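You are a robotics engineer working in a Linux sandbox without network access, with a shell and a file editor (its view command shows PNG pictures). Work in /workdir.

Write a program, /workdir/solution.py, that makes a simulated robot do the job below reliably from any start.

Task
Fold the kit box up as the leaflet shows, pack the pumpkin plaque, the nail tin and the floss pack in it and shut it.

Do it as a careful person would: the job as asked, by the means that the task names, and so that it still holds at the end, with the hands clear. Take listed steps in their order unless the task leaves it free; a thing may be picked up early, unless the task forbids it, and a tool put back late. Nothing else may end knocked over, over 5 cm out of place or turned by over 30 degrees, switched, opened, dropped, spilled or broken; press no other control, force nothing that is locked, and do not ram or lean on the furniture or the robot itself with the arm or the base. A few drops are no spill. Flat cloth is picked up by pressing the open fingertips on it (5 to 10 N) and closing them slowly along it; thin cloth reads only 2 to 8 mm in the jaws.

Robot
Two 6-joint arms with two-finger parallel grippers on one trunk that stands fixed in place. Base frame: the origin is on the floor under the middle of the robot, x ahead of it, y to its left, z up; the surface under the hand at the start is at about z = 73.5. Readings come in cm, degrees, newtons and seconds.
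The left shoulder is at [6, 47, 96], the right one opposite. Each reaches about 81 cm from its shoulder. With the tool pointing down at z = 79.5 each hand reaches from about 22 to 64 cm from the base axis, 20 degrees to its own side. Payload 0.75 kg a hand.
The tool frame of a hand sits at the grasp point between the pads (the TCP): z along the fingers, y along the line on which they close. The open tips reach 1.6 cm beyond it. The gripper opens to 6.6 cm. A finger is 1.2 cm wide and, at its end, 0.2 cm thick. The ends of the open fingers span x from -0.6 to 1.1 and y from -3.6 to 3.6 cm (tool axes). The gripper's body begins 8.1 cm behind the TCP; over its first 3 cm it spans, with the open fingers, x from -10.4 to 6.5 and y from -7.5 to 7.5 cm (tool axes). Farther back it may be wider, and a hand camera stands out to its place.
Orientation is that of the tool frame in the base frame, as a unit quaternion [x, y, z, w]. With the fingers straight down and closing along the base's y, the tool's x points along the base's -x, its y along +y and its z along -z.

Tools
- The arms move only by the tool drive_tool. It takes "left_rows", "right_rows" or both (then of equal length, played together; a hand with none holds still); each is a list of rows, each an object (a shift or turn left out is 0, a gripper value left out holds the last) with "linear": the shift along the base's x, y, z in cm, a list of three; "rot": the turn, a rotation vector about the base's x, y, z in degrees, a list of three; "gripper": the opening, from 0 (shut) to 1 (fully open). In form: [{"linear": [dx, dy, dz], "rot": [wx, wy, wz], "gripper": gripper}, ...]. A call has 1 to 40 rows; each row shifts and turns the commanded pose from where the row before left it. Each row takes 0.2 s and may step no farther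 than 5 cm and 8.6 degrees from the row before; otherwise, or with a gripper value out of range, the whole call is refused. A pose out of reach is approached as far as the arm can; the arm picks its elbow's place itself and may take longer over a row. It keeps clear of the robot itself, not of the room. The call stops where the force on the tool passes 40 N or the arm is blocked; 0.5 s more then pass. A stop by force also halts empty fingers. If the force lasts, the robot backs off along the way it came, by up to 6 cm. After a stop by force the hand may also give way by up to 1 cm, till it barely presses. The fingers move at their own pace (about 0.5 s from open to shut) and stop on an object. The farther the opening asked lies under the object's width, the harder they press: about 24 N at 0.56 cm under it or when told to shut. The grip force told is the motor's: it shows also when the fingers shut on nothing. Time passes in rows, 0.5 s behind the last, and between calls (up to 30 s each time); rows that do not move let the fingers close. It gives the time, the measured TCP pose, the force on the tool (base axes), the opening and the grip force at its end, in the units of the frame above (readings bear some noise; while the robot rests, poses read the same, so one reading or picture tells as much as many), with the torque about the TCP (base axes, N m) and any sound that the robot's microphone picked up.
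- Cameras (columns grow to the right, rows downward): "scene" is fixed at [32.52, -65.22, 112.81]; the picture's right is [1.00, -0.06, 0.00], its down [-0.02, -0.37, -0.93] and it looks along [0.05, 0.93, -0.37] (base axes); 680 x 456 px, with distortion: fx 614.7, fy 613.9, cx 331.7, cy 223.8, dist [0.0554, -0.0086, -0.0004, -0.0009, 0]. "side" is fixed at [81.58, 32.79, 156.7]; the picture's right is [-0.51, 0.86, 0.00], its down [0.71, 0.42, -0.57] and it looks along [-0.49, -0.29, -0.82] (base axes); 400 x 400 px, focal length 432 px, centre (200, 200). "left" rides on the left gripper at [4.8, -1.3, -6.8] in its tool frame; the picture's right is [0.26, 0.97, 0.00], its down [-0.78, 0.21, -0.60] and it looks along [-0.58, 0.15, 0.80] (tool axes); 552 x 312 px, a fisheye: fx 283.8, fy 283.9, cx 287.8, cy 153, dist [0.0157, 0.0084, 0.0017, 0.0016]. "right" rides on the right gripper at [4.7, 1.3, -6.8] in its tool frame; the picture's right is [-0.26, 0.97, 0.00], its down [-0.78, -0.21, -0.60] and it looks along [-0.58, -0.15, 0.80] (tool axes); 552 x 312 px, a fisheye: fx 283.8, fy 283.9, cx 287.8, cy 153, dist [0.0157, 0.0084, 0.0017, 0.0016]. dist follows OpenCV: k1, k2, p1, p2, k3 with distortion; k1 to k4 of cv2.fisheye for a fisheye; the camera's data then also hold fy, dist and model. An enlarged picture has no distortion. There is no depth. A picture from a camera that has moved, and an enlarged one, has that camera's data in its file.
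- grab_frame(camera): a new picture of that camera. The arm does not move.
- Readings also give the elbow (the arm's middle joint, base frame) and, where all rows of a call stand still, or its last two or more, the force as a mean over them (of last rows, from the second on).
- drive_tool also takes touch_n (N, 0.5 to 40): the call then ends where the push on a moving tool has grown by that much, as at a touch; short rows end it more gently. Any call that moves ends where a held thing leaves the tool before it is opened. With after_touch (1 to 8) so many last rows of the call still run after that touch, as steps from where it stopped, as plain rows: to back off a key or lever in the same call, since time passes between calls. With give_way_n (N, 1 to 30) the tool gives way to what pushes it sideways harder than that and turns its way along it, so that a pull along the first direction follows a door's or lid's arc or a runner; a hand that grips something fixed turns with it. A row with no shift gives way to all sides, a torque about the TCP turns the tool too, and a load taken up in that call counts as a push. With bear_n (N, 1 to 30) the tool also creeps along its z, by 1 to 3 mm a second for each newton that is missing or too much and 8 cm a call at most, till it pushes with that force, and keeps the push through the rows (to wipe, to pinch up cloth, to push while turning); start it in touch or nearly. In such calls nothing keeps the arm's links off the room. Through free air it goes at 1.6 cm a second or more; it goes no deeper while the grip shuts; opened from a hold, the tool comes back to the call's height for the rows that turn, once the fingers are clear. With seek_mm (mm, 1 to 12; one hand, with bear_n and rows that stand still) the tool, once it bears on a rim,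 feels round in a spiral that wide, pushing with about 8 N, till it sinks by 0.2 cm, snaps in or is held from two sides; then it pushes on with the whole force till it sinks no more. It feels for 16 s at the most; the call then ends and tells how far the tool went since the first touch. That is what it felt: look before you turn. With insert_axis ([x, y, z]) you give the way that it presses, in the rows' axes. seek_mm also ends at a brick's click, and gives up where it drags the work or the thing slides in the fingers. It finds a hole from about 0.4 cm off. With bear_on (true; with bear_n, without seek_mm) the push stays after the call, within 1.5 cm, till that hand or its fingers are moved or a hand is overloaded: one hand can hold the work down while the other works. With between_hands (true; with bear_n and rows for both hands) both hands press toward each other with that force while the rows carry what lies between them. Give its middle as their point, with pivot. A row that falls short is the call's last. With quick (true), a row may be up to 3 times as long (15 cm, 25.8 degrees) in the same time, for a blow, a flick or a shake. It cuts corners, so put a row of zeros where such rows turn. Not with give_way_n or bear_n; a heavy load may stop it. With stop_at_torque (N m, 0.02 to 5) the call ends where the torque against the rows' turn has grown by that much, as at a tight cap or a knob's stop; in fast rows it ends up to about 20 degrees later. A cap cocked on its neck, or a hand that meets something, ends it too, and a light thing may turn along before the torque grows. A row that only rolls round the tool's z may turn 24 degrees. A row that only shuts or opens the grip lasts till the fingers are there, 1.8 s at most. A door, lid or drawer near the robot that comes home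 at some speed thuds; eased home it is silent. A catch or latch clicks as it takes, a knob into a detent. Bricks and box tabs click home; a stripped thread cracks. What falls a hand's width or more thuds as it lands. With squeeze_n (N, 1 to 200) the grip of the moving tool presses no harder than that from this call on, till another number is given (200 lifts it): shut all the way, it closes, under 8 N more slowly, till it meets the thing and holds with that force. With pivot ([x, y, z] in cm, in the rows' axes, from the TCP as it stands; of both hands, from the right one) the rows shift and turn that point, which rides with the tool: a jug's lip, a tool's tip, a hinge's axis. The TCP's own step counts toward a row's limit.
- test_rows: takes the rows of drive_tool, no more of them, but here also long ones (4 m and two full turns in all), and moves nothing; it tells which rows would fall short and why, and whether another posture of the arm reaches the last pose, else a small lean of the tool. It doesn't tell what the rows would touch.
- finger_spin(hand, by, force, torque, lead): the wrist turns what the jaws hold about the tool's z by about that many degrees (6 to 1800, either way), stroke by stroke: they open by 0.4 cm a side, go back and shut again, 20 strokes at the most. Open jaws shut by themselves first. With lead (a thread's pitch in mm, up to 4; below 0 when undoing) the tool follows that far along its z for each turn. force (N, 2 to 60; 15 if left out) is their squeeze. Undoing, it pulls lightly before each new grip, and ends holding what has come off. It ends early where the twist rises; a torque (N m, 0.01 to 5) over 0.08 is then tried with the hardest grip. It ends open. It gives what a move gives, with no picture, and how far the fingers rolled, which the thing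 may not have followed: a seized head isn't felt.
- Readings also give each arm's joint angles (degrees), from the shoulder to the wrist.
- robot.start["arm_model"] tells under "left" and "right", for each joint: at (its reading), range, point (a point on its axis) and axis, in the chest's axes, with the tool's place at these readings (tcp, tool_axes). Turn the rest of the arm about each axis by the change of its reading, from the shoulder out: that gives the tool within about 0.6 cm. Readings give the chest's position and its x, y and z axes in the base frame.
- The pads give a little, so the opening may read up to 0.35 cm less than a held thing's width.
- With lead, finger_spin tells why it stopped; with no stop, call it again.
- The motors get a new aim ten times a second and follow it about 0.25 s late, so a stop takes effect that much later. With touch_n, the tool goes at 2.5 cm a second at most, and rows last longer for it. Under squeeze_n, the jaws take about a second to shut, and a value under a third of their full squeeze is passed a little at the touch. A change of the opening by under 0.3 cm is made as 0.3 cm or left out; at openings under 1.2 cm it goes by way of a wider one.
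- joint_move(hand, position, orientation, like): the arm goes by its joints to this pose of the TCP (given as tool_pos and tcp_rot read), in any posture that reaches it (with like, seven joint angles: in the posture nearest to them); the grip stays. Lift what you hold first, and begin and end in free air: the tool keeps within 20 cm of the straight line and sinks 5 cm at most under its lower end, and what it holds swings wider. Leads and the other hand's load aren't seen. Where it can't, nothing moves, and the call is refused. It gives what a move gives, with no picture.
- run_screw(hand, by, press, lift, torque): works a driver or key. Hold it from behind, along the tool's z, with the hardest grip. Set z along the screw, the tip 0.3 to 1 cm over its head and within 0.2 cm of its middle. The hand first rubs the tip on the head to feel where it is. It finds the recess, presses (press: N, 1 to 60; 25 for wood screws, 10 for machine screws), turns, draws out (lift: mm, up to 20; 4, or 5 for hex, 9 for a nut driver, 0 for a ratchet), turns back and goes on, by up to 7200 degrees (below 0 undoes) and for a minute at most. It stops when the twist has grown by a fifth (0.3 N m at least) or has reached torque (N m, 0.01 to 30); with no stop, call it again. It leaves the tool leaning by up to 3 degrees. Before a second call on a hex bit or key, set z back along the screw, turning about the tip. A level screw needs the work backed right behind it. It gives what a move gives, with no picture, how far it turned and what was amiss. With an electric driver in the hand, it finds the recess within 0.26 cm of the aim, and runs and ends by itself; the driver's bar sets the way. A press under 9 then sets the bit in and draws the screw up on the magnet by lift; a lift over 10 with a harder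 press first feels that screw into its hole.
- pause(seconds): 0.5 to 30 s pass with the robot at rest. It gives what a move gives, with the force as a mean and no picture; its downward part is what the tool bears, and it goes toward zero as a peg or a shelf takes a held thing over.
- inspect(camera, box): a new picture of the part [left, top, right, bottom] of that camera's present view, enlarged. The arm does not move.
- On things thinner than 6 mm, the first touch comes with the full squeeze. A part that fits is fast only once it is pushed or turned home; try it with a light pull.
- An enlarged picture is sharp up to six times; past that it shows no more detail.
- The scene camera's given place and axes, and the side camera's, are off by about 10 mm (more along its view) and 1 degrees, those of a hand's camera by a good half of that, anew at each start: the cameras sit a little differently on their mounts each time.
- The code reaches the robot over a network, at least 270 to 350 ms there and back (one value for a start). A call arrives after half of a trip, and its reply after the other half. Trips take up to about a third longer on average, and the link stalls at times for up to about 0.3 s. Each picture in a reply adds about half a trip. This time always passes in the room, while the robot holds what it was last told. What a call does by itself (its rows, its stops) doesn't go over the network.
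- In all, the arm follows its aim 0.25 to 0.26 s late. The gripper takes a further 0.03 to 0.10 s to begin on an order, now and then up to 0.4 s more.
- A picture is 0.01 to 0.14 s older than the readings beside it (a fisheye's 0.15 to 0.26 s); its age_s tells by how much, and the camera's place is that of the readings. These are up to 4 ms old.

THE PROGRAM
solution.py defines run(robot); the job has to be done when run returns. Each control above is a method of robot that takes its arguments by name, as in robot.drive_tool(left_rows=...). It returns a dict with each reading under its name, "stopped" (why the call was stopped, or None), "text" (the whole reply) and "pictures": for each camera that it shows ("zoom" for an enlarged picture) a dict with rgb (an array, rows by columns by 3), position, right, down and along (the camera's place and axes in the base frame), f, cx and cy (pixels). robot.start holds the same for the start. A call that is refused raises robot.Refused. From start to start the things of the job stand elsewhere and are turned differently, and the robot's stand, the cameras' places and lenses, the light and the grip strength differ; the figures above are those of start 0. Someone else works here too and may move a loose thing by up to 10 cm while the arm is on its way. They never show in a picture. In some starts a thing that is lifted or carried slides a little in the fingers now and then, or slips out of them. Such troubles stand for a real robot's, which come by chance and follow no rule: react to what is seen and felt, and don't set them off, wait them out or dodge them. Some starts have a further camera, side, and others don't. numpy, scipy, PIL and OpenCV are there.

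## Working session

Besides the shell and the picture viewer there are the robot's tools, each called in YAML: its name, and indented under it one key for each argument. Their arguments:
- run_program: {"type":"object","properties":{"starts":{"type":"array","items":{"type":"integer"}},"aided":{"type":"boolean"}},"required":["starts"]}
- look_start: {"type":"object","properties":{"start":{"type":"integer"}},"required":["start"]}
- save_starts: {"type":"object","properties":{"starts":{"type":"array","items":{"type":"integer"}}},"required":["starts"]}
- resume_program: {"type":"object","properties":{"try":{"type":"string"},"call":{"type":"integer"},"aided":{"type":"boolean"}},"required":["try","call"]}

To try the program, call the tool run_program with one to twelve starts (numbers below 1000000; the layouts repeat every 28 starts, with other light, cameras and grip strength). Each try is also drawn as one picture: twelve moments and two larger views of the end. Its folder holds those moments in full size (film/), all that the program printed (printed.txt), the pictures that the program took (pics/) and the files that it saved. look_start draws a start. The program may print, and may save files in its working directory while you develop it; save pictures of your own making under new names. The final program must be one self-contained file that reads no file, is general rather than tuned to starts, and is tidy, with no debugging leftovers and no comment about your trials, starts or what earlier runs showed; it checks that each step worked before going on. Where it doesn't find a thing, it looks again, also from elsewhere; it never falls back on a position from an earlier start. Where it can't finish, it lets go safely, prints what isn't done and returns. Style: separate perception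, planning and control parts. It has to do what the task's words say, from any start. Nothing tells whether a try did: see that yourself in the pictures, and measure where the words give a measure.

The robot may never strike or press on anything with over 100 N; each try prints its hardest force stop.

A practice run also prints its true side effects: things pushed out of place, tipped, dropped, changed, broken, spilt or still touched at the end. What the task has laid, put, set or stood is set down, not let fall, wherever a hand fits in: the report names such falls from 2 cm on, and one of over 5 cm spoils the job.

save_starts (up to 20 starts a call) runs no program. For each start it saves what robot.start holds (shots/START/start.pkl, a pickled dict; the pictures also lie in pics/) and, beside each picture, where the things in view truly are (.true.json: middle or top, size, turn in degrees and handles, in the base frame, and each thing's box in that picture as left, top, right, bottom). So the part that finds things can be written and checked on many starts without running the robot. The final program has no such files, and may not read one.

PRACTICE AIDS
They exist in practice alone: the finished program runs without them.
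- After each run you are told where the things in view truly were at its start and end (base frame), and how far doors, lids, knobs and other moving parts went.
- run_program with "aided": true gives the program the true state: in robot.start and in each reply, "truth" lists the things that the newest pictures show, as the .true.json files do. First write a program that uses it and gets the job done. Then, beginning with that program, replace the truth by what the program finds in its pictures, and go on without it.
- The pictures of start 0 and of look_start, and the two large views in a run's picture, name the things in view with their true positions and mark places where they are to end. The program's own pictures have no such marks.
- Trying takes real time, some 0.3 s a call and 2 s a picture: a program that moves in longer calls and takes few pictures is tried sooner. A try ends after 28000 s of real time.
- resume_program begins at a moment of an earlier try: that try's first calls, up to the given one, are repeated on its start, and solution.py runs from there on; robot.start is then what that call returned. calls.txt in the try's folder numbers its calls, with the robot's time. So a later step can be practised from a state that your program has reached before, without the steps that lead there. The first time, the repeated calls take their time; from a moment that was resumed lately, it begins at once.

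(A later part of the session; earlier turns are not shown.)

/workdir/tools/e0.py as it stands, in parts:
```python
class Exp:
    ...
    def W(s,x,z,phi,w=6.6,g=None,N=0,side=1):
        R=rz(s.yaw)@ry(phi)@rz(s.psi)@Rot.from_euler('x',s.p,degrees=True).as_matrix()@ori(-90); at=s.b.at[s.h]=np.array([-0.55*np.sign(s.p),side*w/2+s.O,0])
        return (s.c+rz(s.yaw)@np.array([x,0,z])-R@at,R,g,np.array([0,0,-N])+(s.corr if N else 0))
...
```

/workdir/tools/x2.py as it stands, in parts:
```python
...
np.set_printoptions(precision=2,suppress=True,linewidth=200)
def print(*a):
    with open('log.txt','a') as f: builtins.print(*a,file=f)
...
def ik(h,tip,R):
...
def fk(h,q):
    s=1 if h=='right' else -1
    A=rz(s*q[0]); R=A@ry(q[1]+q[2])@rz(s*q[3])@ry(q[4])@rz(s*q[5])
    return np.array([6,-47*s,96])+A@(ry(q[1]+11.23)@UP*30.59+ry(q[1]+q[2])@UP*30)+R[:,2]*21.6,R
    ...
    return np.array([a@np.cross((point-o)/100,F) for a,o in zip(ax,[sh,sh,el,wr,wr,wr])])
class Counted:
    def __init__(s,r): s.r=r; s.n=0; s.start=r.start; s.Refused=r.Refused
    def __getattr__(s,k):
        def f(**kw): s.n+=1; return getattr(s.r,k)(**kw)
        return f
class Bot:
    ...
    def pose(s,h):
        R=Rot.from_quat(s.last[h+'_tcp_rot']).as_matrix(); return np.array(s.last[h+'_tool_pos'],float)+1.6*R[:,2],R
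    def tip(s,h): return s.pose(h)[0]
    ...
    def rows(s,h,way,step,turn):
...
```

View /workdir/pics/m.png

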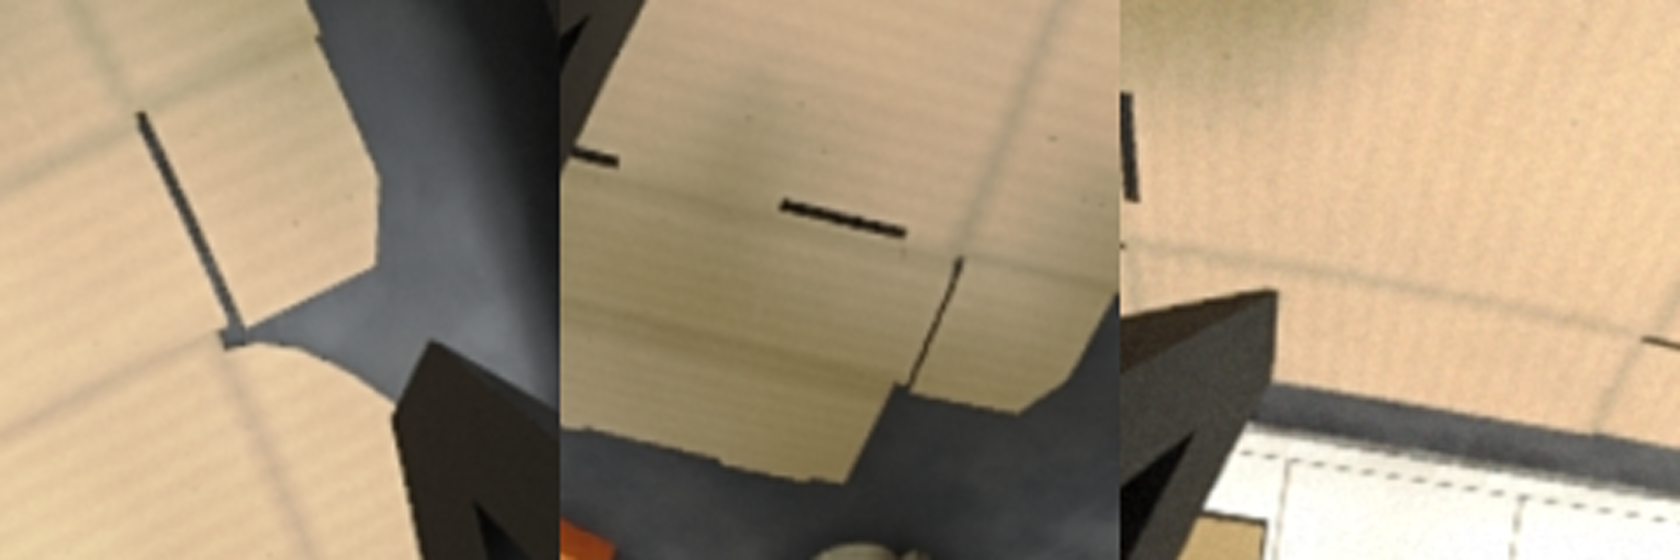

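```bash
mkdir -p /workdir/src && cd /workdir && cat > src/a_geom.py <<'E'
import cv2
import numpy as np
from scipy.ndimage import gaussian_filter1d, map_coordinates
from scipy.optimize import least_squares
from scipy.spatial.transform import Rotation

# ---------------------------------------------------------------- geometry
X, Y, Z = np.eye(3)


def turn(axis, degrees):
    return cv2.Rodrigues(np.asarray(axis, float) * np.radians(degrees))[0]


def rotvec(matrix):
    return Rotation.from_matrix(matrix).as_rotvec(degrees=True)


def frame(rotation=np.eye(3), origin=(0, 0, 0)):
    pose = np.eye(4)
    pose[:3, :3], pose[:3, 3] = rotation, origin
    return pose


def twist(six):
    """The frame given by a shift (cm) and a rotation vector (degrees)."""
    return frame(turn(six[3:], 1.0), six[:3])


def untwist(pose):
    return np.r_[pose[:3, 3], rotvec(pose[:3, :3])]


def about(point, axis, degrees):
    rotation = turn(axis, degrees)
    return frame(rotation, point - rotation @ point)


def apply(pose, points):
    return np.asarray(points, float) @ pose[:3, :3].T + pose[:3, 3]


def unit(vectors):
    return vectors / (np.linalg.norm(vectors, axis=-1, keepdims=True) + 1e-12)


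inv = np.linalg.inv
E
cat > src/b_model.py <<'E'


# ---------------------------------------------------------------- the kit box
# Box frame: origin in the middle of the base, at half the card's thickness; y points to the lid.
HALF_CARD = 0.15


class Panel:
    """A stiff piece of the blank; hinge, outward direction and outline are given for the flat blank."""

    def __init__(self, parent, hinge, outward, outline):
        self.parent = parent
        self.hinge, self.outward = np.r_[hinge, 0.0], np.r_[outward, 0.0]
        self.axis = np.cross(self.outward, Z)
        corners = np.array(outline, float)
        if cv2.contourArea(corners.astype(np.float32), True) < 0:
            corners = corners[::-1]
        self.corners = corners
        self.depth = np.max((corners - hinge) @ outward)

    def holds(self, xy):
        a, b = self.corners, np.roll(self.corners, -1, 0)
        x, y = xy[:, :1], xy[:, 1:2]
        crossing = a[:, 0] + (y - a[:, 1]) * (b[:, 0] - a[:, 0]) / (b[:, 1] - a[:, 1] + 1e-12)
        return (((a[:, 1] > y) != (b[:, 1] > y)) & (x < crossing)).sum(1) % 2 == 1


def mirrored(half):
    return half + [(-x, y) for x, y in half[::-1]]


def make_panels():
    panels = {
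        'base': Panel(None, (0, 0), (1, 0), mirrored([(7.65, -7.65), (7.65, 7.65)])),
        'front': Panel('base', (0, -7.65), (0, -1), mirrored([(7.7, -7.65), (7.7, -12.96)])),
        'top': Panel('front', (0, -12.96), (0, -1), mirrored([(7.2, -12.96), (7.2, -13.64)])),
        'inner': Panel('top', (0, -13.64), (0, -1), mirrored(
            [(7.2, -13.64), (7.2, -18.6), (5.9, -18.6), (5.7, -18.88), (2.8, -18.88), (2.6, -18.6)])),
        'back': Panel('base', (0, 7.65), (0, 1), mirrored([(7.7, 7.65), (7.7, 12.95)])),
        'lid': Panel('back', (0, 12.95), (0, 1), mirrored([(7.14, 12.95), (7.14, 27.22)])),
        'flap': Panel('lid', (0, 27.22), (0, 1), mirrored([(6.7, 27.22), (5.6, 31.6)])),
    }
    side = [(7.65, -7.35), (12.99, -7.35), (12.99, 7.35), (7.65, 7.35)]
    ear = [(8.0, 7.35), (12.8, 7.35), (12.8, 11.2), (11.8, 13.2), (8.0, 13.2)]
    wing = [(7.14, 13.4), (8.3, 13.6), (9.5, 14.5), (10.7, 16.1), (11.7, 18.5), (11.7, 24.8), (7.14, 26.5)]
    for name, s in (('left', -1), ('right', 1)):
        panels[name + ' side'] = Panel('base', (7.65 * s, 0), (s, 0), np.multiply(side, (s, 1)))
        panels[name + ' wing'] = Panel('lid', (7.14 * s, 21.5), (s, 0), np.multiply(wing, (s, 1)))
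        for end, t in (('front', -1), ('back', 1)):
            panels[f'{name} {end} ear'] = Panel(name + ' side', (12.8 * s, 7.35 * t), (0, t), np.multiply(ear, (s, t)))
    return panels


PANELS = make_panels()
SLOTS = [Panel('base', (0, 0), (1, 0), np.multiply([(2.4, -7.2), (6.0, -7.2), (6.0, -6.8), (2.4, -6.8)], (s, 1)))
         for s in (-1, 1)]


def panel_frames(angles):
    """For each panel, the frame that takes its flat coordinates to the box frame."""
    frames = {}
    for name, panel in PANELS.items():
        frames[name] = np.eye(4) if panel.parent is None else (
            frames[panel.parent] @ about(panel.hinge, panel.axis, angles.get(name, 0.0)))
    return frames


def cut_edges(spacing=0.4):
    """Points along the card's cut edges: panel number, flat position, outward normal."""
    owners, points, normals = [], [], []
    outlines = list(enumerate(p.corners for p in PANELS.values())) + [(0, slot.corners[::-1]) for slot in SLOTS]
    for owner, corners in outlines:
        for a, b in zip(corners, np.roll(corners, -1, 0)):
            count = int(np.linalg.norm(b - a) / spacing)
            xy = a + np.outer((np.arange(count) + 0.5) / max(count, 1), b - a)
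            normal = unit(np.array([b[1] - a[1], a[0] - b[0]]))
            beyond = xy + 0.12 * normal
            free = ~np.any([p.holds(beyond) for p in PANELS.values()], 0) | np.any([s.holds(beyond) for s in SLOTS], 0)
            owners += [owner] * free.sum()
            points += [np.r_[p, 0] for p in xy[free]]
            normals += [np.r_[normal, 0]] * free.sum()
    return np.array(owners), np.array(points), np.array(normals)


EDGE_OWNER, EDGE_POINT, EDGE_NORMAL = cut_edges()
E
cat > src/c_view.py <<'E'


# ---------------------------------------------------------------- perception: pictures
class View:
    """A picture with its lens model; pose takes camera coordinates to the base frame, as the robot tells it."""

    def __init__(self, picture):
        self.rgb = np.asarray(picture['rgb'], np.float32)
        self.pose = frame(np.column_stack([picture[k] for k in ('right', 'down', 'along')]), picture['position'])
        self.focal = np.array([picture['f'], picture.get('fy', picture['f'])])
        self.centre = np.array([picture['cx'], picture['cy']])
        self.fisheye = picture.get('model') == 'fisheye'
        self.dist = np.array(picture.get('dist', np.zeros(5)), float)
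        self.size = np.array(self.rgb.shape[1::-1])
        self.hidden = np.zeros(self.rgb.shape[:2], np.uint8)

    def pixels(self, points):
        x, y, z = np.moveaxis(points, -1, 0)
        k = self.dist
        if self.fisheye:
            r = np.hypot(x, y) + 1e-9
            t = np.minimum(np.arctan2(r, z), 1.5)
            scale = t * np.polyval([k[3], k[2], k[1], k[0], 1], t * t) / r
        else:
            z = np.maximum(z, 1e-3)
            scale = np.polyval([k[4], k[1], k[0], 1], np.minimum((x * x + y * y) / (z * z), 1)) / z
        return np.stack([x * scale, y * scale], -1) * self.focal + self.centre

    def rays(self, pixels):
        flat = (np.asarray(pixels, float) - self.centre) / self.focal
        r = np.linalg.norm(flat, axis=-1, keepdims=True) + 1e-9
        k, t = self.dist, r
        terms = [k[3], k[2], k[1], k[0], 1] if self.fisheye else [k[4], k[1], k[0], 1]
        for _ in range(8):
            t = r / np.polyval(terms, t * t)
        t = t if self.fisheye else np.arctan(t)
        return np.concatenate([flat / r * np.sin(t), np.cos(t)], -1)

    def sees(self, pixels, margin=3):
        inside = np.all((pixels >= margin) & (pixels <= self.size - 1 - margin), -1)
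        u, v = np.moveaxis(np.clip(pixels, 0, self.size - 1).round().astype(int), -1, 0)
        return inside & (self.hidden[v, u] == 0)

    def sample(self, image, pixels):
        return map_coordinates(image, [pixels[..., 1], pixels[..., 0]], order=1, mode='nearest')
E
cat > tools/lib.py <<'E'
import glob,sys,os
def load(upto='z'):
    g={}
    src=''.join(open(f).read() for f in sorted(glob.glob('/workdir/src/*.py')) if os.path.basename(f)[0]<=upto)
    open('/tmp/joined.py','w').write(src)
    exec(compile(src,'/tmp/joined.py','exec'),g); return g
E
cat > tools/f1.py <<'E'
# flat blank: camera pose per picture
import sys; sys.path.insert(0,'/workdir/tools'); import lib; globals().update(lib.load('c'))
import pickle
np.set_printoptions(precision=2,suppress=True,linewidth=200)
def fit(v,T,dark):
    P=EDGE_POINT+[0,0,.15]; Tn=np.cross(Z,EDGE_NORMAL)
    R=np.log(v.rgb[...,0]+15); ch=(v.rgb[...,0]-v.rgb[...,2])/(v.rgb.sum(-1)+40)
    T0=T.copy()
    for reach,sig in((40,3),(30,2),(20,2),(12,1.5),(6,1),(3,.8),(3,.8)):
        uv=v.pixels(apply(inv(T),P)); t=unit(v.pixels(apply(inv(T),P+.01*Tn))-uv); n=np.c_[-t[:,1],t[:,0]]
        n*=np.sign(((v.pixels(apply(inv(T),P+.01*EDGE_NORMAL))-uv)*n).sum(1))[:,None]
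        s=np.arange(-reach-2,reach+2.1,.5); px=uv[:,None]+n[:,None]*s[:,None]
        g=-gaussian_filter1d(v.sample(R,px),sig*2,axis=1,order=1)*2*sig
        c=v.sample(ch,px-3*n[:,None]); ok=v.sees(px)&~(v.sample(dark,px)>0)&(c>.04)
        g=np.where(ok,g,0); k=np.argmax(g*(1-.5*(s/(reach+2))**2),1); i=np.arange(len(k)); good=(g[i,k]>.06)&(k>0)&(k<len(s)-1)&v.sees(uv)&~(v.sample(dark,uv)>0)
        k=np.clip(k,1,len(s)-2); a,b,c=g[i,k-1],g[i,k],g[i,k+1]; d=s[k]+.5*np.clip(.5*(a-c)/(a-2*b+c-1e-9),-1,1)
        tgt=(uv+n*d[:,None])[good]; nn=n[good]; PP=P[good]
        def res(x):
            Tc=T0@twist(x); r=((v.pixels(apply(inv(Tc),PP))-tgt)*nn).sum(1)
            return r
        x=untwist(inv(T0)@T)
        for it in range(4):
            r=res(x); J=np.stack([(res(x+e*1e-3)-r)/1e-3 for e in np.eye(6)],1); sc=max(.7,reach/6); w=1/(1+(r/sc)**2)/sc**2/4
            H=J.T@(J*w[:,None])+np.diag([1,1,1,.1,.1,.1]); x=x-np.linalg.solve(H,J.T@(w*r)+np.array([1,1,1,.1,.1,.1])*x)
        T=T0@twist(x)
    r=res(x); return T,(np.abs(r)<1).sum(),len(r),np.linalg.inv(H)
out={}
for st in(12,16,21):
    t,L=pickle.load(open(f'/workdir/runs/011_start{st}/d.pkl','rb'))
    B=frame(turn(Z,t['yaw']),np.r_[t['centre'][:2],73.65]); O=[]
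    for h in('left','right'):
        D=[r for tag,_,r in L if 'pic' in r and tag.startswith(h)]
        mx=np.max([r['pic']['rgb'][...,0] for r in D],0); dark=cv2.dilate(cv2.morphologyEx((mx<90).astype(np.uint8),cv2.MORPH_OPEN,np.ones((3,3))),np.ones((9,9))).astype(np.float32)
        for r in D:
            v=View(r['pic']); T0=inv(B)@v.pose; T,n,m,C=fit(v,T0,dark)
            print(st,h,untwist(inv(T0)@T),n,m,np.sqrt(np.diag(C))); O.append((h,r,T,n,m,C,dark))
    out[st]=(B,O)
pickle.dump(out,open('/tmp/f1.pkl','wb'))
E
python3 tools/f1.py | awk 'NR%2==0'
```

```text
12 left [ 0.3   0.61 -0.86  0.35  0.96 -5.29] 252 273 [0.08 0.05 0.02 0.11 0.17 0.09]
12 left [ 0.27 -0.02 -0.72 -2.47  0.71 -4.13] 221 226 [0.13 0.11 0.09 0.17 0.24 0.16]
12 left [ 0.62  0.05 -1.02 -1.99  1.14 -3.96] 191 195 [0.2  0.1  0.05 0.22 0.38 0.17]
12 left [ 0.23 -0.17 -0.46 -0.99 -1.45 -4.02] 321 340 [0.13 0.11 0.05 0.18 0.23 0.08]
12 left [ 0.56  0.15 -0.93 -1.6   0.09 -4.36] 136 148 [0.16 0.18 0.05 0.4  0.34 0.18]
12 left [ 0.42  0.11 -0.72 -2.   -0.09 -3.96] 294 299 [0.15 0.09 0.04 0.16 0.24 0.14]
12 left [ 0.59  0.58 -0.82 -1.95  0.43 -4.71] 220 236 [0.12 0.07 0.05 0.16 0.22 0.11]
12 left [ 0.53  0.53 -0.78  1.58  1.73 -4.72] 306 319 [0.09 0.08 0.03 0.13 0.16 0.07]
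12 right [ 0.12 -1.13 -0.93 -2.62  1.35 -2.12] 285 325 [0.07 0.06 0.04 0.12 0.13 0.08]
12 right [ 0.27 -0.72 -0.93 -2.17  0.99 -2.01] 294 333 [0.06 0.05 0.03 0.11 0.14 0.1 ]
12 right [ 0.24 -0.53 -1.09 -2.26  0.86 -2.48] 268 288 [0.08 0.06 0.07 0.11 0.13 0.14]
12 right [ 0.21 -0.63 -0.93 -2.11  0.4  -2.69] 274 280 [0.12 0.06 0.06 0.11 0.18 0.14]
12 right [ 0.07 -0.69 -0.74 -1.92 -0.03 -2.94] 399 419 [0.07 0.05 0.03 0.08 0.11 0.12]
12 right [ 0.05 -0.33 -0.62 -1.22 -0.46 -3.47] 308 356 [0.08 0.04 0.03 0.07 0.14 0.12]
12 right [ 0.14 -0.5  -0.69 -1.86  0.11 -2.78] 324 354 [0.08 0.04 0.03 0.07 0.14 0.11]
12 right [ 0.11 -0.42 -0.87 -2.05  0.51 -2.64] 334 358 [0.08 0.04 0.04 0.07 0.11 0.14]
16 left [-0.31  0.59  0.41  1.22  0.29  1.04] 205 208 [0.13 0.11 0.06 0.18 0.25 0.13]
16 left [-0.49  0.04  0.47 -0.4   0.81  1.4 ] 148 159 [0.2  0.13 0.1  0.35 0.48 0.1 ]
16 left [-0.52  0.34  0.38 -0.16  0.56  1.34] 160 172 [0.25 0.12 0.06 0.28 0.51 0.14]
16 left [-0.24  0.54  0.39  1.45  0.1   1.06] 179 184 [0.2  0.1  0.08 0.21 0.4  0.16]
16 left [-0.35  0.03  0.09 -0.55 -0.9   0.23] 248 254 [0.14 0.09 0.05 0.15 0.2  0.12]
16 left [-0.41  0.42  0.46  1.    0.48  1.13] 173 181 [0.16 0.07 0.07 0.16 0.34 0.13]
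16 left [-0.3   0.54  0.36  0.61  0.06  1.41] 172 178 [0.16 0.08 0.04 0.18 0.34 0.15]
16 left [-0.3  -0.3   0.51 -1.32 -0.2   1.05] 204 213 [0.11 0.22 0.08 0.47 0.21 0.08]
16 right [ 0.23  0.7  -0.1  -2.02  0.87 -0.01] 233 287 [0.06 0.04 0.03 0.1  0.13 0.09]
16 right [ 0.39  0.51 -0.24 -1.69  1.84  0.46] 356 383 [0.09 0.05 0.04 0.1  0.14 0.11]
16 right [ 0.51  0.62 -0.24 -1.31  1.51  1.03] 253 299 [0.08 0.07 0.04 0.13 0.14 0.13]
16 right [ 0.36  0.53 -0.36 -1.1   2.34  0.72] 257 289 [0.07 0.04 0.04 0.1  0.15 0.1 ]
16 right [ 0.23  0.59 -0.43 -1.62  0.19  0.6 ] 276 281 [0.1  0.07 0.07 0.09 0.15 0.11]
16 right [ 0.2   0.66 -0.22 -1.55  0.14  0.58] 370 382 [0.08 0.04 0.04 0.07 0.11 0.12]
16 right [ 0.32  0.57 -0.27 -1.96  1.52  0.03] 346 376 [0.07 0.04 0.03 0.07 0.12 0.1 ]
16 right [ 0.35  0.01 -0.38 -0.43  2.8   1.02] 262 274 [0.11 0.12 0.06 0.2  0.18 0.09]
21 left [ 0.43 -0.18  0.22  1.53  1.99  0.24] 207 211 [0.09 0.09 0.05 0.21 0.17 0.05]
21 left [ 0.59 -0.07  0.47 -0.22  2.02  0.63] 268 304 [0.07 0.05 0.02 0.1  0.14 0.06]
21 left [ 0.44 -0.06  0.18  1.1   2.15  0.61] 247 262 [0.11 0.11 0.04 0.2  0.17 0.09]
21 left [ 0.55  0.14  0.22 -0.04  1.79  0.8 ] 289 321 [0.08 0.05 0.03 0.1  0.15 0.09]
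21 left [ 0.61 -0.34  0.06  1.02  1.39  0.31] 164 168 [0.11 0.22 0.06 0.51 0.21 0.07]
21 left [ 1.11 -0.48 -0.15  2.36  1.61 -0.07] 235 246 [0.08 0.08 0.02 0.17 0.16 0.08]
21 left [ 0.88 -0.36 -0.11  2.11  0.08 -0.75] 233 245 [0.1  0.1  0.05 0.21 0.18 0.12]
21 left [ 1.03 -0.45  0.12  1.44  1.25  0.13] 156 188 [0.08 0.09 0.05 0.31 0.16 0.08]
21 right [ 0.23 -0.17 -0.75  1.11 -0.33  0.66] 302 338 [0.07 0.03 0.03 0.06 0.12 0.1 ]
21 right [ 0.52 -0.15 -0.85  0.67 -1.11 -0.18] 165 183 [0.12 0.17 0.09 0.37 0.25 0.13]
21 right [ 0.23 -0.17 -0.63  0.86 -0.14  0.84] 310 340 [0.07 0.04 0.04 0.06 0.13 0.11]
21 right [ 0.3  -0.38 -1.11  0.25 -0.06  0.79] 254 259 [0.13 0.08 0.07 0.13 0.19 0.14]
21 right [ 0.19 -0.32 -0.85  0.62  0.29  0.55] 290 324 [0.06 0.04 0.03 0.08 0.13 0.08]
21 right [ 0.33  0.1  -0.62  1.36 -0.82  0.19] 254 295 [0.12 0.11 0.05 0.21 0.21 0.13]
21 right [ 0.26 -0.4  -0.76  0.5   0.1   0.75] 362 399 [0.08 0.06 0.04 0.08 0.13 0.12]
21 right [ 0.35 -0.02 -0.71  1.18 -0.56  0.49] 252 288 [0.08 0.04 0.06 0.09 0.17 0.12]
```

```bash
cd /workdir && cat > tools/f2.py <<'E'
import sys; sys.path.insert(0,'/workdir/tools'); import lib; globals().update(lib.load('c'))
import pickle
out=pickle.load(open('/tmp/f1.pkl','rb'))
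res=0.03; xs=np.arange(-14,14,res); ys=np.arange(-20,33,res); Xg,Yg=np.meshgrid(xs,ys,indexing='ij'); P=np.stack([Xg,Yg,Xg*0+.15],-1)
acc=np.zeros(P.shape); W=np.zeros(P.shape[:2])
for st,(B,O) in out.items():
    for h,r,T,n,m,C,dark in O:
        v=View(r['pic']); Pc=apply(inv(T),P); uv=v.pixels(Pc).astype(np.float32); d=np.linalg.norm(Pc,axis=-1)
        v.hidden=(dark>0).astype(np.uint8); w=v.sees(uv)*(T[2,3]/d**2)**4
        im=cv2.remap(v.rgb,uv[...,0],uv[...,1],cv2.INTER_CUBIC); acc+=im*w[...,None]; W+=w
im=np.clip(acc/(W[...,None]+1e-30),0,255).astype(np.uint8); np.save('/tmp/mos.npy',im)
im=im.copy()
for p in EDGE_POINT: cv2.circle(im,(int(round((p[1]+20)/res)),int(round((p[0]+14)/res))),1,(255,0,0),-1)
cv2.imwrite('pics/m.png',im[...,::-1])
E
python3 tools/f2.py
```

```text
(no output)
```

View /workdir/pics/m.png

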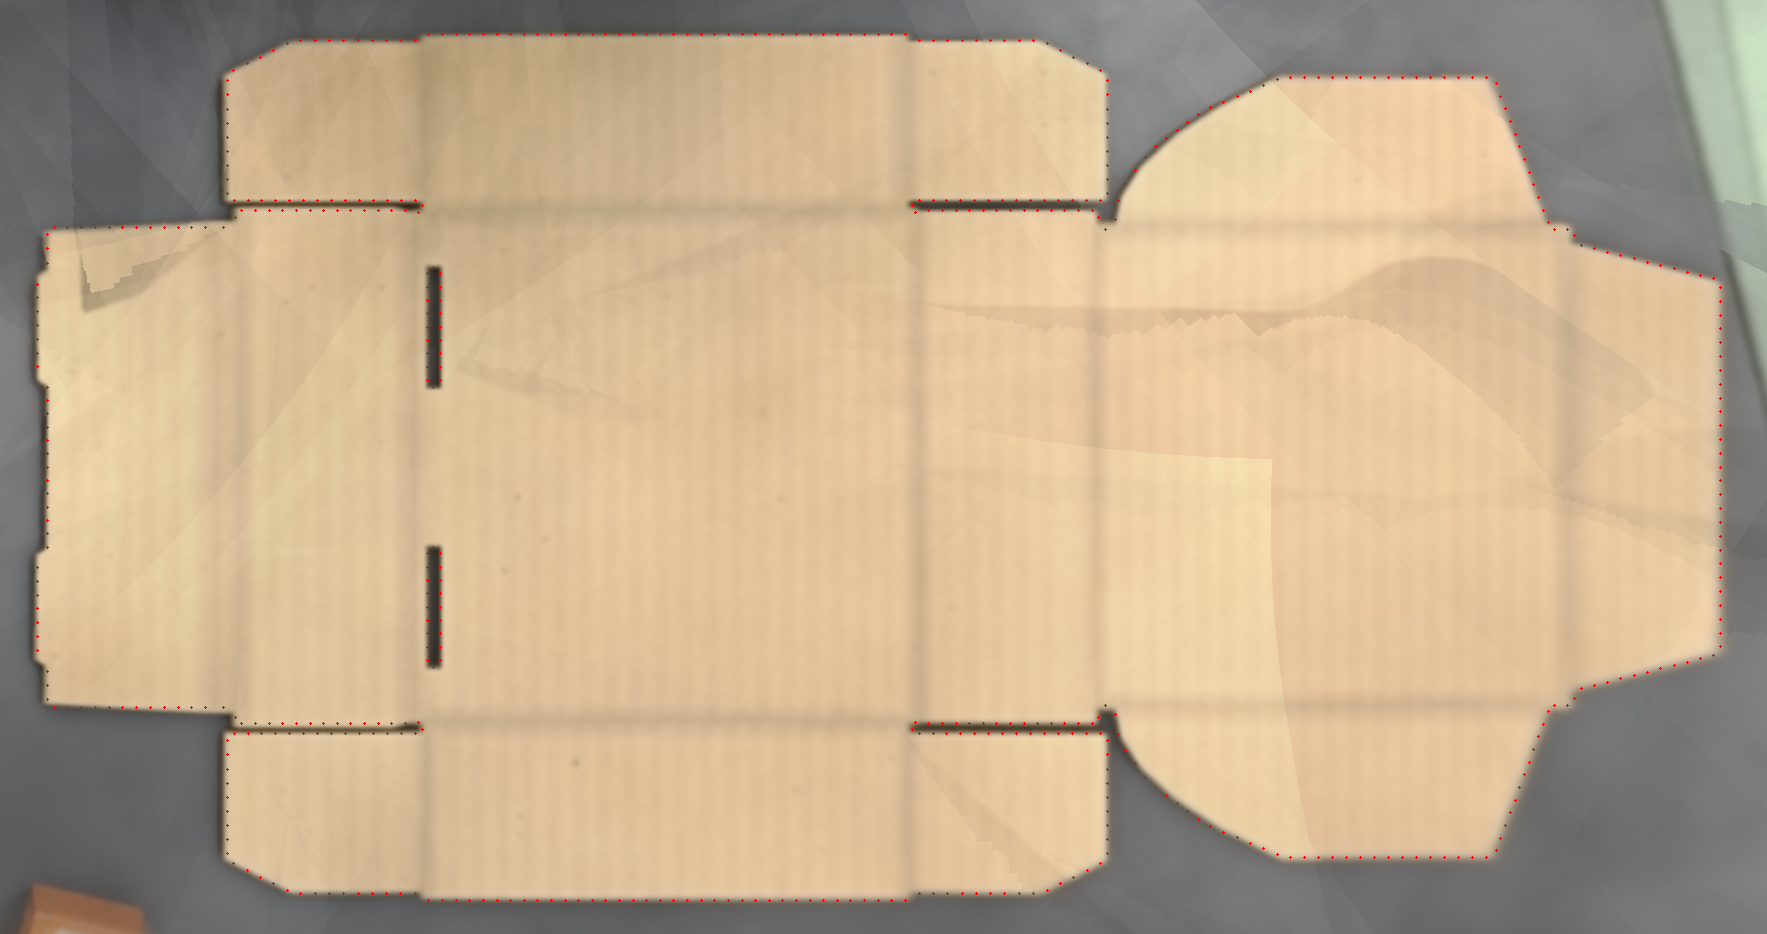

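```bash
cd /workdir && python3 - <<'E'
import numpy as np,cv2
im=np.load('/tmp/mos.npy')[...,0].astype(np.float32); res=.03
im=(im[1:934]+im[1:934][::-1])/2   # row 467 <-> x=0.01
up=cv2.resize(im,None,fx=3,fy=3,interpolation=cv2.INTER_CUBIC)
cs,_=cv2.findContours((up>158).astype(np.uint8),cv2.RETR_CCOMP,cv2.CHAIN_APPROX_NONE)
for c in sorted(cs,key=len)[::-1][:5]:
    a=cv2.approxPolyDP(c,4.0,True)[:,0]; x=((a[:,1]+.5)/3-.5-466)*res; y=((a[:,0]+.5)/3-.5)*res-20
    print([(round(float(i),2),round(float(j),2)) for i,j in zip(x,y) if i>0])
E
python3 - <<'E'
import pickle,numpy as np
d=pickle.load(open('/workdir/shots/0/start.pkl','rb'))
print(d['arm_model']['left'])
E
```

```text
[(2.37, -18.6), (2.71, -18.9), (3.82, -18.91), (5.69, -18.9), (5.99, -18.61), (6.96, -18.64), (7.05, -18.59), (7.09, -18.43), (7.35, -13.08), (7.43, -12.97), (7.7, -12.94), (7.78, -12.8), (7.79, -8.27), (7.65, -7.79), (7.68, -7.39), (7.75, -7.33), (7.92, -7.34), (7.99, -7.58), (7.98, -13.1), (8.03, -13.22), (11.72, -13.25), (11.9, -13.0), (12.74, -11.26), (12.71, -7.49), (12.91, -7.13), (12.97, 6.39), (12.95, 7.12), (12.77, 7.41), (12.81, 11.16), (11.93, 13.01), (11.78, 13.19), (8.06, 13.17), (7.99, 13.05), (8.01, 7.38), (7.95, 7.26), (7.81, 7.25), (7.65, 7.59), (7.7, 12.69), (7.63, 12.87), (7.36, 12.93), (7.28, 13.06), (7.29, 13.35), (7.36, 13.45), (8.12, 13.64), (8.96, 14.17), (9.93, 15.2), (10.88, 16.64), (11.72, 18.32), (11.77, 19.16), (11.7, 22.23), (11.73, 24.59), (11.61, 24.78), (7.35, 26.45), (7.29, 26.94), (7.22, 27.08), (7.11, 27.15), (6.8, 27.16), (6.71, 27.25), (5.63, 31.46), (5.51, 31.62)]
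[]
[(8.46, 32.99), (8.59, 32.92), (9.18, 32.87), (9.36, 32.76), (9.82, 32.66), (10.14, 32.72), (10.3, 32.62), (10.65, 32.6), (10.81, 32.51), (12.21, 32.21), (12.6, 32.06), (12.81, 32.04), (12.91, 32.1), (13.28, 32.05), (13.38, 32.15), (13.65, 32.15), (13.64, 32.37), (13.47, 32.28), (13.37, 32.44), (13.43, 32.65), (13.7, 32.99)]
[]
[(2.35, -7.11), (2.36, -6.84), (2.47, -6.76), (5.99, -6.77), (6.05, -6.88), (6.04, -7.15), (5.96, -7.23), (2.44, -7.23)]
{'at': [50.76, 10.13, 0.0, 80.05, -0.02, 90.86, 50.51], 'range': [[-175.0, 175.0], [-104.0, 70.0], [0.0, 0.0], [2.0, 178.0], [-175.0, 175.0], [-105.0, 126.0], [-175.0, 175.0]], 'point': [[6.0, 47.0, -4.81], [6.0, 47.0, 0.0], [6.0, 47.0, 0.0], [13.04, 38.37, 28.49], [25.7, 22.89, 28.42], [32.02, 15.14, 28.39], [31.91, 15.29, 17.92]], 'axis': [[0.0, 0.0, -1.0], [0.7745, 0.6326, 0.0], [0.0, 0.0, 0.0], [0.7745, 0.6326, 0.0], [-0.6326, 0.7745, 0.0031], [0.7745, 0.6326, 0.0003], [0.0112, -0.0142, 0.9998]], 'slides': [False, False, False, False, False, False, False], 'tcp': [31.81, 15.42, 8.42], 'tool_axes': [[-0.9999, 0.0035, 0.0105], [0.0036, 0.9999, 0.0142], [-0.0104, 0.0142, -0.9998]]}
```

```bash
cd /workdir && python3 - <<'E'
s=open('src/b_model.py').read()
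s=s.replace("[(7.7, -7.65), (7.7, -12.96)]","[(7.8, -7.65), (7.8, -12.96)]").replace("[(7.2, -12.96), (7.2, -13.64)]","[(7.35, -12.96), (7.33, -13.64)]")
s=s.replace("[(7.2, -13.64), (7.2, -18.6), (5.9, -18.6), (5.7, -18.88), (2.8, -18.88), (2.6, -18.6)]","[(7.33, -13.64), (7.08, -18.62), (5.99, -18.62), (5.7, -18.9), (2.7, -18.9), (2.4, -18.62)]")
s=s.replace("[(7.7, 7.65), (7.7, 12.95)]","[(7.67, 7.65), (7.67, 12.95)]").replace("[(7.14, 12.95), (7.14, 27.22)]","[(7.28, 12.95), (7.28, 27.2)]").replace("(0, 27.22), (0, 1), mirrored([(6.7, 27.22), (5.6, 31.6)])","(0, 27.2), (0, 1), mirrored([(6.72, 27.2), (5.6, 31.62)])")
s=s.replace("side = [(7.65, -7.35), (12.99, -7.35), (12.99, 7.35), (7.65, 7.35)]","side = [(7.65, -7.35), (12.97, -7.35), (12.97, 7.35), (7.65, 7.35)]")
s=s.replace("[(8.0, 7.35), (12.8, 7.35), (12.8, 11.2), (11.8, 13.2), (8.0, 13.2)]","[(8.0, 7.35), (12.78, 7.35), (12.78, 11.2), (11.8, 13.21), (8.0, 13.21)]")
s=s.replace("[(7.14, 13.4), (8.3, 13.6), (9.5, 14.5), (10.7, 16.1), (11.7, 18.5), (11.7, 24.8), (7.14, 26.5)]","[(7.28, 13.44), (8.12, 13.62), (8.96, 14.15), (9.93, 15.18), (10.88, 16.62), (11.73, 18.32),\n            (11.73, 24.75), (7.28, 26.48)]")
s=s.replace("[(2.4, -7.2), (6.0, -7.2), (6.0, -6.8), (2.4, -6.8)]","[(2.36, -7.23), (6.04, -7.23), (6.04, -6.77), (2.36, -6.77)]")
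open('src/b_model.py','w').write(s)
s=open('tools/f1.py').read()
s=s.replace("R=np.log(v.rgb[...,0]+15);","R=v.rgb[...,0]/150;")
open('tools/f1.py','w').write(s)
import pickle,numpy as np
np.set_printoptions(precision=3,suppress=True,linewidth=200)
for s in range(0,28,3):
    d=pickle.load(open(f'shots/{s}/start.pkl','rb')); p=d['pictures']['left']
    print(s,d['chest position'],d['chest axes'][0],d['arm_model']['left']['point'][1],d['arm_model']['right']['point'][1],p['f'],p['cx'],p['cy'],p['rgb'].shape,list(d['pictures']))
E
python3 tools/f1.py > /tmp/f1.txt; cat > tools/f3.py <<'E'
import sys; sys.path.insert(0,'/workdir/tools'); import lib; globals().update(lib.load('c'))
import pickle
exec(open('/workdir/tools/x2.py').read().split('class Counted')[0].replace('def print','def print_'))
out=pickle.load(open('/tmp/f1.pkl','rb'))
def FK(h,q):
    t,R=fk(h,q); return frame(R,t)
for st,(B,O) in out.items():
  for h in('left','right'):
    D=[]
    for hh,r,T,n,m,C,dark in O:
        if hh!=h: continue
        R=Rot.from_quat(r[h+'_tcp_rot']).as_matrix(); tip=np.array(r[h+'_tool_pos'])+1.6*R[:,2]; q=ik(h,tip,R)
        cam=inv(frame(R,tip))@View(r['pic']).pose; D.append((q,cam,T,C))
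    def pred(x,q,cam):
        g=np.array([0,(30.59*np.sin(np.radians(q[1]+11.23))+30*np.sin(np.radians(q[1]+q[2])))/50,np.sin(np.radians(q[1]+q[2])),0,np.sin(np.radians(q[1]+q[2]+q[4])),0])
        return inv(B@twist([x[12],x[13],0,0,0,x[14]]))@twist([0,0,x[15],0,0,0])@FK(h,q+x[:6]+g*np.array([0,x[16],x[17],0,x[18],0]))@cam@twist(x[6:12])
    for name,sg in(('joints+mount',[2]*6+[.5]*3+[.6]*3+[.05,.05,.3,1e-3,1e-3,1e-3,1e-3]),('+flex',[2]*6+[.5]*3+[.6]*3+[.05,.05,.3,1e-3,1,1,1]),('+base',[2]*6+[.5]*3+[.6]*3+[.5,.5,1,.5,1,1,1])):
        def res(x):
            return np.concatenate([np.linalg.cholesky(inv(C+np.diag([.05,.05,.05,.1,.1,.1])**2)).T@untwist(inv(T)@pred(x,q,cam)) for q,cam,T,C in D]+[x/sg])
        s=least_squares(res,np.zeros(19)); x=s.x
        E=[]
        for q,cam,T,C in D:
            tipm=T@inv(cam@twist(x[6:12])); tipp=pred(x,q,cam)@inv(cam@twist(x[6:12])); E.append(np.r_[tipm[:3,3]-tipp[:3,3],rotvec(tipm[:3,:3]@tipp[:3,:3].T)])
        print(st,h,name,'cost %.0f'%(2*s.cost),'rms',np.std(E,0),'q',x[:6].round(1),'mount',x[6:12].round(1),x[12:].round(1))
E
python3 tools/f3.py
```

```text
0 [-0.0, 0.01, 96.01] [1.0, -0.0002, 0.0] [6.0, 47.0, 0.0] [6.0, -47.0, 0.0] 283.8 287.8 153.0 (312, 552, 3) ['scene', 'right', 'left', 'side']
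3 [0.01, -0.02, 96.01] [1.0, -0.0002, 0.0] [6.0, 47.0, 0.0] [6.0, -47.0, 0.0] 283.8 287.8 153.0 (312, 552, 3) ['scene', 'right', 'left', 'side']
6 [-0.0, 0.0, 96.0] [1.0, 0.0, 0.0] [6.0, 47.0, 0.0] [6.0, -47.0, 0.0] 283.8 287.8 153.0 (312, 552, 3) ['scene', 'right', 'left', 'side']
9 [0.02, -0.0, 95.99] [1.0, -0.0002, 0.0] [6.0, 47.0, 0.0] [6.0, -47.0, 0.0] 283.8 287.8 153.0 (312, 552, 3) ['scene', 'right', 'left', 'side']
12 [0.0, -0.02, 95.99] [1.0, -0.0002, 0.0] [6.0, 47.0, 0.0] [6.0, -47.0, 0.0] 283.8 287.8 153.0 (312, 552, 3) ['scene', 'right', 'left', 'side']
15 [0.02, -0.01, 96.01] [1.0, 0.0, 0.0] [6.0, 47.0, 0.0] [6.0, -47.0, 0.0] 283.8 287.8 153.0 (312, 552, 3) ['scene', 'right', 'left', 'side']
18 [-0.02, 0.01, 96.0] [1.0, -0.0002, 0.0] [6.0, 47.0, 0.0] [6.0, -47.0, 0.0] 283.8 287.8 153.0 (312, 552, 3) ['scene', 'right', 'left', 'side']
21 [-0.01, 0.01, 96.0] [1.0, -0.0002, 0.0] [6.0, 47.0, 0.0] [6.0, -47.0, 0.0] 283.8 287.8 153.0 (312, 552, 3) ['scene', 'right', 'left', 'side']
24 [0.0, -0.01, 96.0] [1.0, 0.0, 0.0] [6.0, 47.0, 0.0] [6.0, -47.0, 0.0] 283.8 287.8 153.0 (312, 552, 3) ['scene', 'right', 'left', 'side']
27 [-0.0, -0.02, 96.0] [1.0, -0.0002, 0.0] [6.0, 47.0, 0.0] [6.0, -47.0, 0.0] 283.8 287.8 153.0 (312, 552, 3) ['scene', 'right', 'left', 'side']
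12 left joints+mount cost 67 rms [0.08 0.05 0.07 0.12 0.14 0.1 ] q [-1.2 -0.6  0.9  3.8 -0.7  0.6] mount [ 0.7  0.2 -0.7  0.2  0.1 -0.1] [ 0.  -0.  -0.1 -0.   0.   0.   0. ]
12 left +flex cost 63 rms [0.07 0.04 0.08 0.11 0.14 0.1 ] q [-1.2 -0.5  0.1  3.8 -0.7  0.6] mount [ 0.7  0.2 -0.7  0.2  0.1 -0.1] [ 0.  -0.  -0.1 -0.  -0.2  0.9  0. ]
12 left +base cost 61 rms [0.07 0.04 0.08 0.11 0.14 0.09] q [-1.1 -0.6  0.1  3.8 -0.6  0.6] mount [ 0.7  0.2 -0.7  0.2  0.1 -0.1] [ 0.  -0.1 -0.2 -0.1 -0.1  0.8 -0. ]
12 right joints+mount cost 103 rms [0.03 0.09 0.07 0.11 0.13 0.12] q [ 0.7 -0.   0.3 -0.5 -2.2 -1.8] mount [-0.2 -0.6 -1.2 -0.4 -0.3 -0.4] [ 0.1  0.1  0.6  0.   0.   0.  -0. ]
12 right +flex cost 89 rms [0.03 0.09 0.06 0.13 0.13 0.12] q [ 0.7 -0.7  0.1 -0.6 -2.3 -1.8] mount [-0.2 -0.6 -1.1 -0.3 -0.3 -0.4] [ 0.   0.1  0.6 -0.   0.4  0.6  0.2]
12 right +base cost 62 rms [0.03 0.07 0.05 0.09 0.13 0.12] q [ 0.6  0.6 -0.8 -0.6 -2.  -2. ] mount [-0.2 -0.4 -1.2 -0.2 -0.3 -0.4] [ 0.4  0.5  0.6 -0.1  0.1  0.2  0.1]
16 left joints+mount cost 92 rms [0.05 0.07 0.13 0.18 0.3  0.15] q [ 0.3  0.4 -0.4 -1.   0.2 -0.5] mount [-0.2  0.3  0.2  0.3 -0.1  0. ] [-0.   0.  -0.4  0.   0.   0.  -0. ]
16 left +flex cost 90 rms [0.05 0.07 0.14 0.18 0.3  0.15] q [ 0.3  0.1 -0.1 -1.   0.2 -0.5] mount [-0.2  0.3  0.2  0.3 -0.1  0. ] [-0.   0.1 -0.4  0.   0.3 -0.3 -0.1]
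16 left +base cost 83 rms [0.05 0.06 0.13 0.18 0.29 0.16] q [ 0.2 -0.3  0.2 -1.   0.1 -0.5] mount [-0.2  0.3  0.2  0.3 -0.2 -0. ] [-0.1  0.3 -0.3 -0.   0.5 -0.1 -0.1]
16 right joints+mount cost 71 rms [0.06 0.08 0.08 0.14 0.16 0.09] q [-0.1 -0.3  0.1  1.8 -1.  -1.3] mount [ 0.2  0.3 -0.3 -0.   0.4  0.2] [ 0.   0.1  0.2 -0.   0.   0.  -0. ]
16 right +flex cost 64 rms [0.06 0.08 0.08 0.13 0.15 0.09] q [-0.2 -0.7 -0.3  1.8 -1.  -1.3] mount [ 0.2  0.3 -0.3 -0.   0.5  0.2] [ 0.   0.   0.2 -0.   0.2  0.6 -0.1]
16 right +base cost 56 rms [0.07 0.06 0.08 0.11 0.17 0.09] q [-0.2 -0.6 -0.6  1.8 -0.6 -1.3] mount [ 0.2  0.4 -0.4  0.   0.5  0.2] [ 0.1  0.1  0.2 -0.4  0.2  0.4 -0.2]
21 left joints+mount cost 102 rms [0.05 0.08 0.1  0.11 0.22 0.12] q [-0.8  0.2 -0.6  0.5  2.4  0. ] mount [ 0.3 -0.5 -0.1 -0.   0.  -0. ] [-0.1  0.1  0.5  0.  -0.  -0.  -0. ]
21 left +flex cost 97 rms [0.05 0.08 0.1  0.1  0.21 0.12] q [-0.8  0.5 -0.5  0.4  2.5  0.1] mount [ 0.4 -0.5 -0.1 -0.   0.  -0.1] [-0.1  0.1  0.5  0.  -0.2 -0.3 -0.2]
21 left +base cost 73 rms [0.05 0.08 0.09 0.11 0.22 0.12] q [-0.6 -0.4  0.2  0.4  2.3  0.2] mount [ 0.4 -0.5 -0.1 -0.   0.  -0.1] [-0.5  0.2  0.4 -0.1  0.2 -0.2 -0.2]
21 right joints+mount cost 47 rms [0.06 0.07 0.04 0.09 0.19 0.08] q [-0.6  0.4 -0.4  0.8  1.1 -0. ] mount [ 0.6 -0.1 -0.8  0.  -0.5 -0.5] [-0.  -0.  -0.2 -0.  -0.  -0.  -0. ]
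21 right +flex cost 45 rms [0.06 0.07 0.04 0.08 0.18 0.08] q [-0.6  0.8 -0.2  0.8  1.1 -0. ] mount [ 0.6 -0.1 -0.8  0.  -0.5 -0.5] [-0.  -0.  -0.2 -0.  -0.3 -0.4 -0.1]
21 right +base cost 42 rms [0.05 0.06 0.05 0.08 0.17 0.08] q [-0.6  0.1  0.1  0.8  1.2  0. ] mount [ 0.6 -0.1 -0.8 -0.  -0.5 -0.5] [-0.1 -0.1 -0.2 -0.2  0.  -0.4 -0.2]
```

```bash
cd /workdir
cat >> tools/f3.py <<'E'
    CAL=globals().setdefault('CAL',{}); CAL[st,h]=(D[0][1]@twist(x[6:12]),[r['pic'] for hh,r,*_ in O if hh==h])
pickle.dump(CAL,open('/tmp/f3.pkl','wb'))
E
python3 tools/f3.py >/dev/null; cat > tools/f4.py <<'E'
import sys; sys.path.insert(0,'/workdir/tools'); import lib; globals().update(lib.load('c'))
import pickle
CAL=pickle.load(open('/tmp/f3.pkl','rb')); rows=[]
for (st,h),(cam,pics) in CAL.items():
    v=View(pics[0]); mx=np.percentile([p['rgb'] for p in pics],85,axis=0).astype(np.float32); row=[]
    for s in(-1,1):
        xs=np.arange(-2,2,.02); zs=np.arange(1,-5,-.02); Xg,Zg=np.meshgrid(xs,zs); P=np.stack([Xg,Xg*0+s*3.3,Zg],-1)
        uv=v.pixels(apply(inv(cam),P)).astype(np.float32); im=np.clip(cv2.remap(mx,uv[...,0],uv[...,1],cv2.INTER_CUBIC),0,255)
        im=(255*(im/255)**.6).astype(np.uint8).copy()
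        for x in(-.6,.6): cv2.circle(im,(int((x+2)/.02),50),2,(255,0,0),-1)
        row.append(im)
    rows.append(np.hstack(row))
cv2.imwrite('pics/m.png',np.vstack([np.hstack(rows[0::2]),np.hstack(rows[1::2])])[...,::-1])
E
python3 tools/f4.py
```

```text
(no output)
```

View /workdir/pics/m.png

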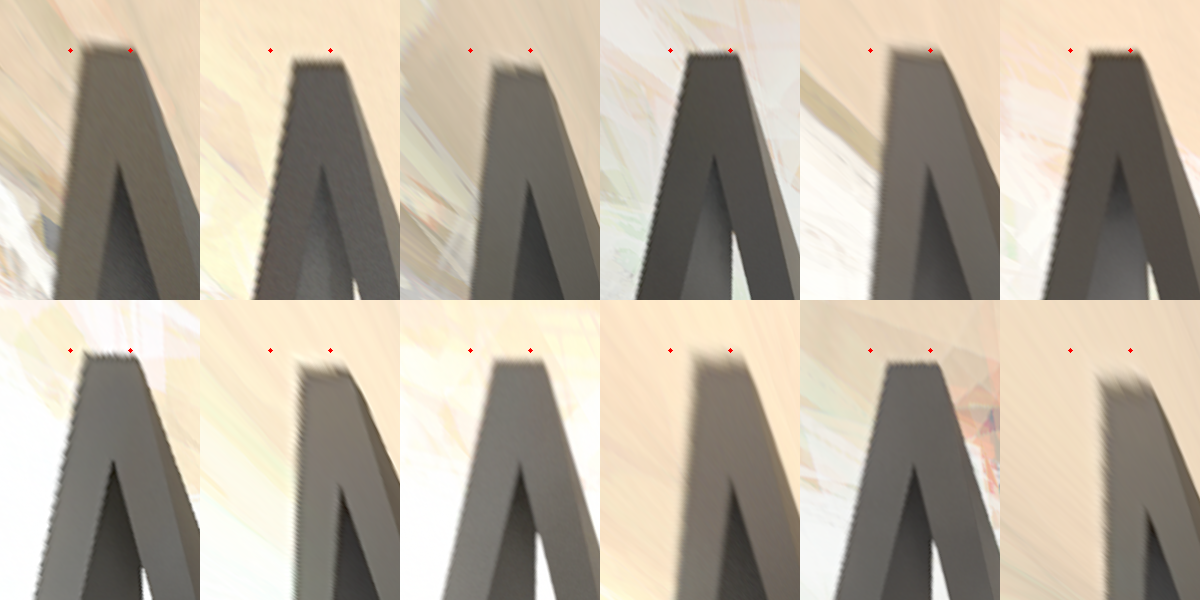

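```bash
cd /workdir && python3 - <<'E'
import json,glob,numpy as np,cv2
tiles=[]; names={}
for s in range(28):
    T={}
    for f in glob.glob(f'shots/{s}/pics/*.true.json'):
        for t in json.load(open(f))['things']:
            if 'centre' in t: T[t['name'],tuple(t['centre'])]=t
    im=np.full((400,250,3),255,np.uint8); k=3.3
    px=lambda P:np.int32(np.c_[(P[:,0]-10)*k,(70-P[:,1])*k])
    cv2.polylines(im,[px(np.array([[17,70],[17,-50]]))],0,(0,0,0))
    for y in(0,20,40): cv2.polylines(im,[px(np.array([[10,y],[85,y]]))],0,(220,220,220))
    for x in(40,60): cv2.polylines(im,[px(np.array([[x,70],[x,-50]]))],0,(220,220,220))
    for (n,c),t in T.items():
        names[n]=names.get(n,0)+1
        if n=='string pin': continue
        a=np.radians(t['yaw']); R=np.array([[np.cos(a),-np.sin(a)],[np.sin(a),np.cos(a)]]); w,h=np.array(t['size'][:2])/2
        P=np.array([[-w,-h],[w,-h],[w,h],[-w,h]])
        col=(0,0,255) if n in('nail tin','floss pack','pumpkin plaque') else (255,0,0)
        if n=='kit box': P=np.array([[-7,-19],[7,-19],[7.5,-13],[13,-13],[13,13],[11.7,25],[6,31.6],[-6,31.6],[-11.7,25],[-13,13],[-13,-13],[-7.5,-13]]); col=(0,120,200)
        cv2.polylines(im,[px(P@R.T+c[:2])],1,col)
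    cv2.putText(im,str(s),(2,15),0,.5,(0,0,0)); tiles.append(im)
print(names)
cv2.imwrite('pics/m.png',np.vstack([np.hstack(tiles[i:i+7]) for i in range(0,28,7)]))
E
```

```text
Traceback (most recent call last):
  File "<stdin>", line 16, in <module>
KeyError: 'yaw'
```

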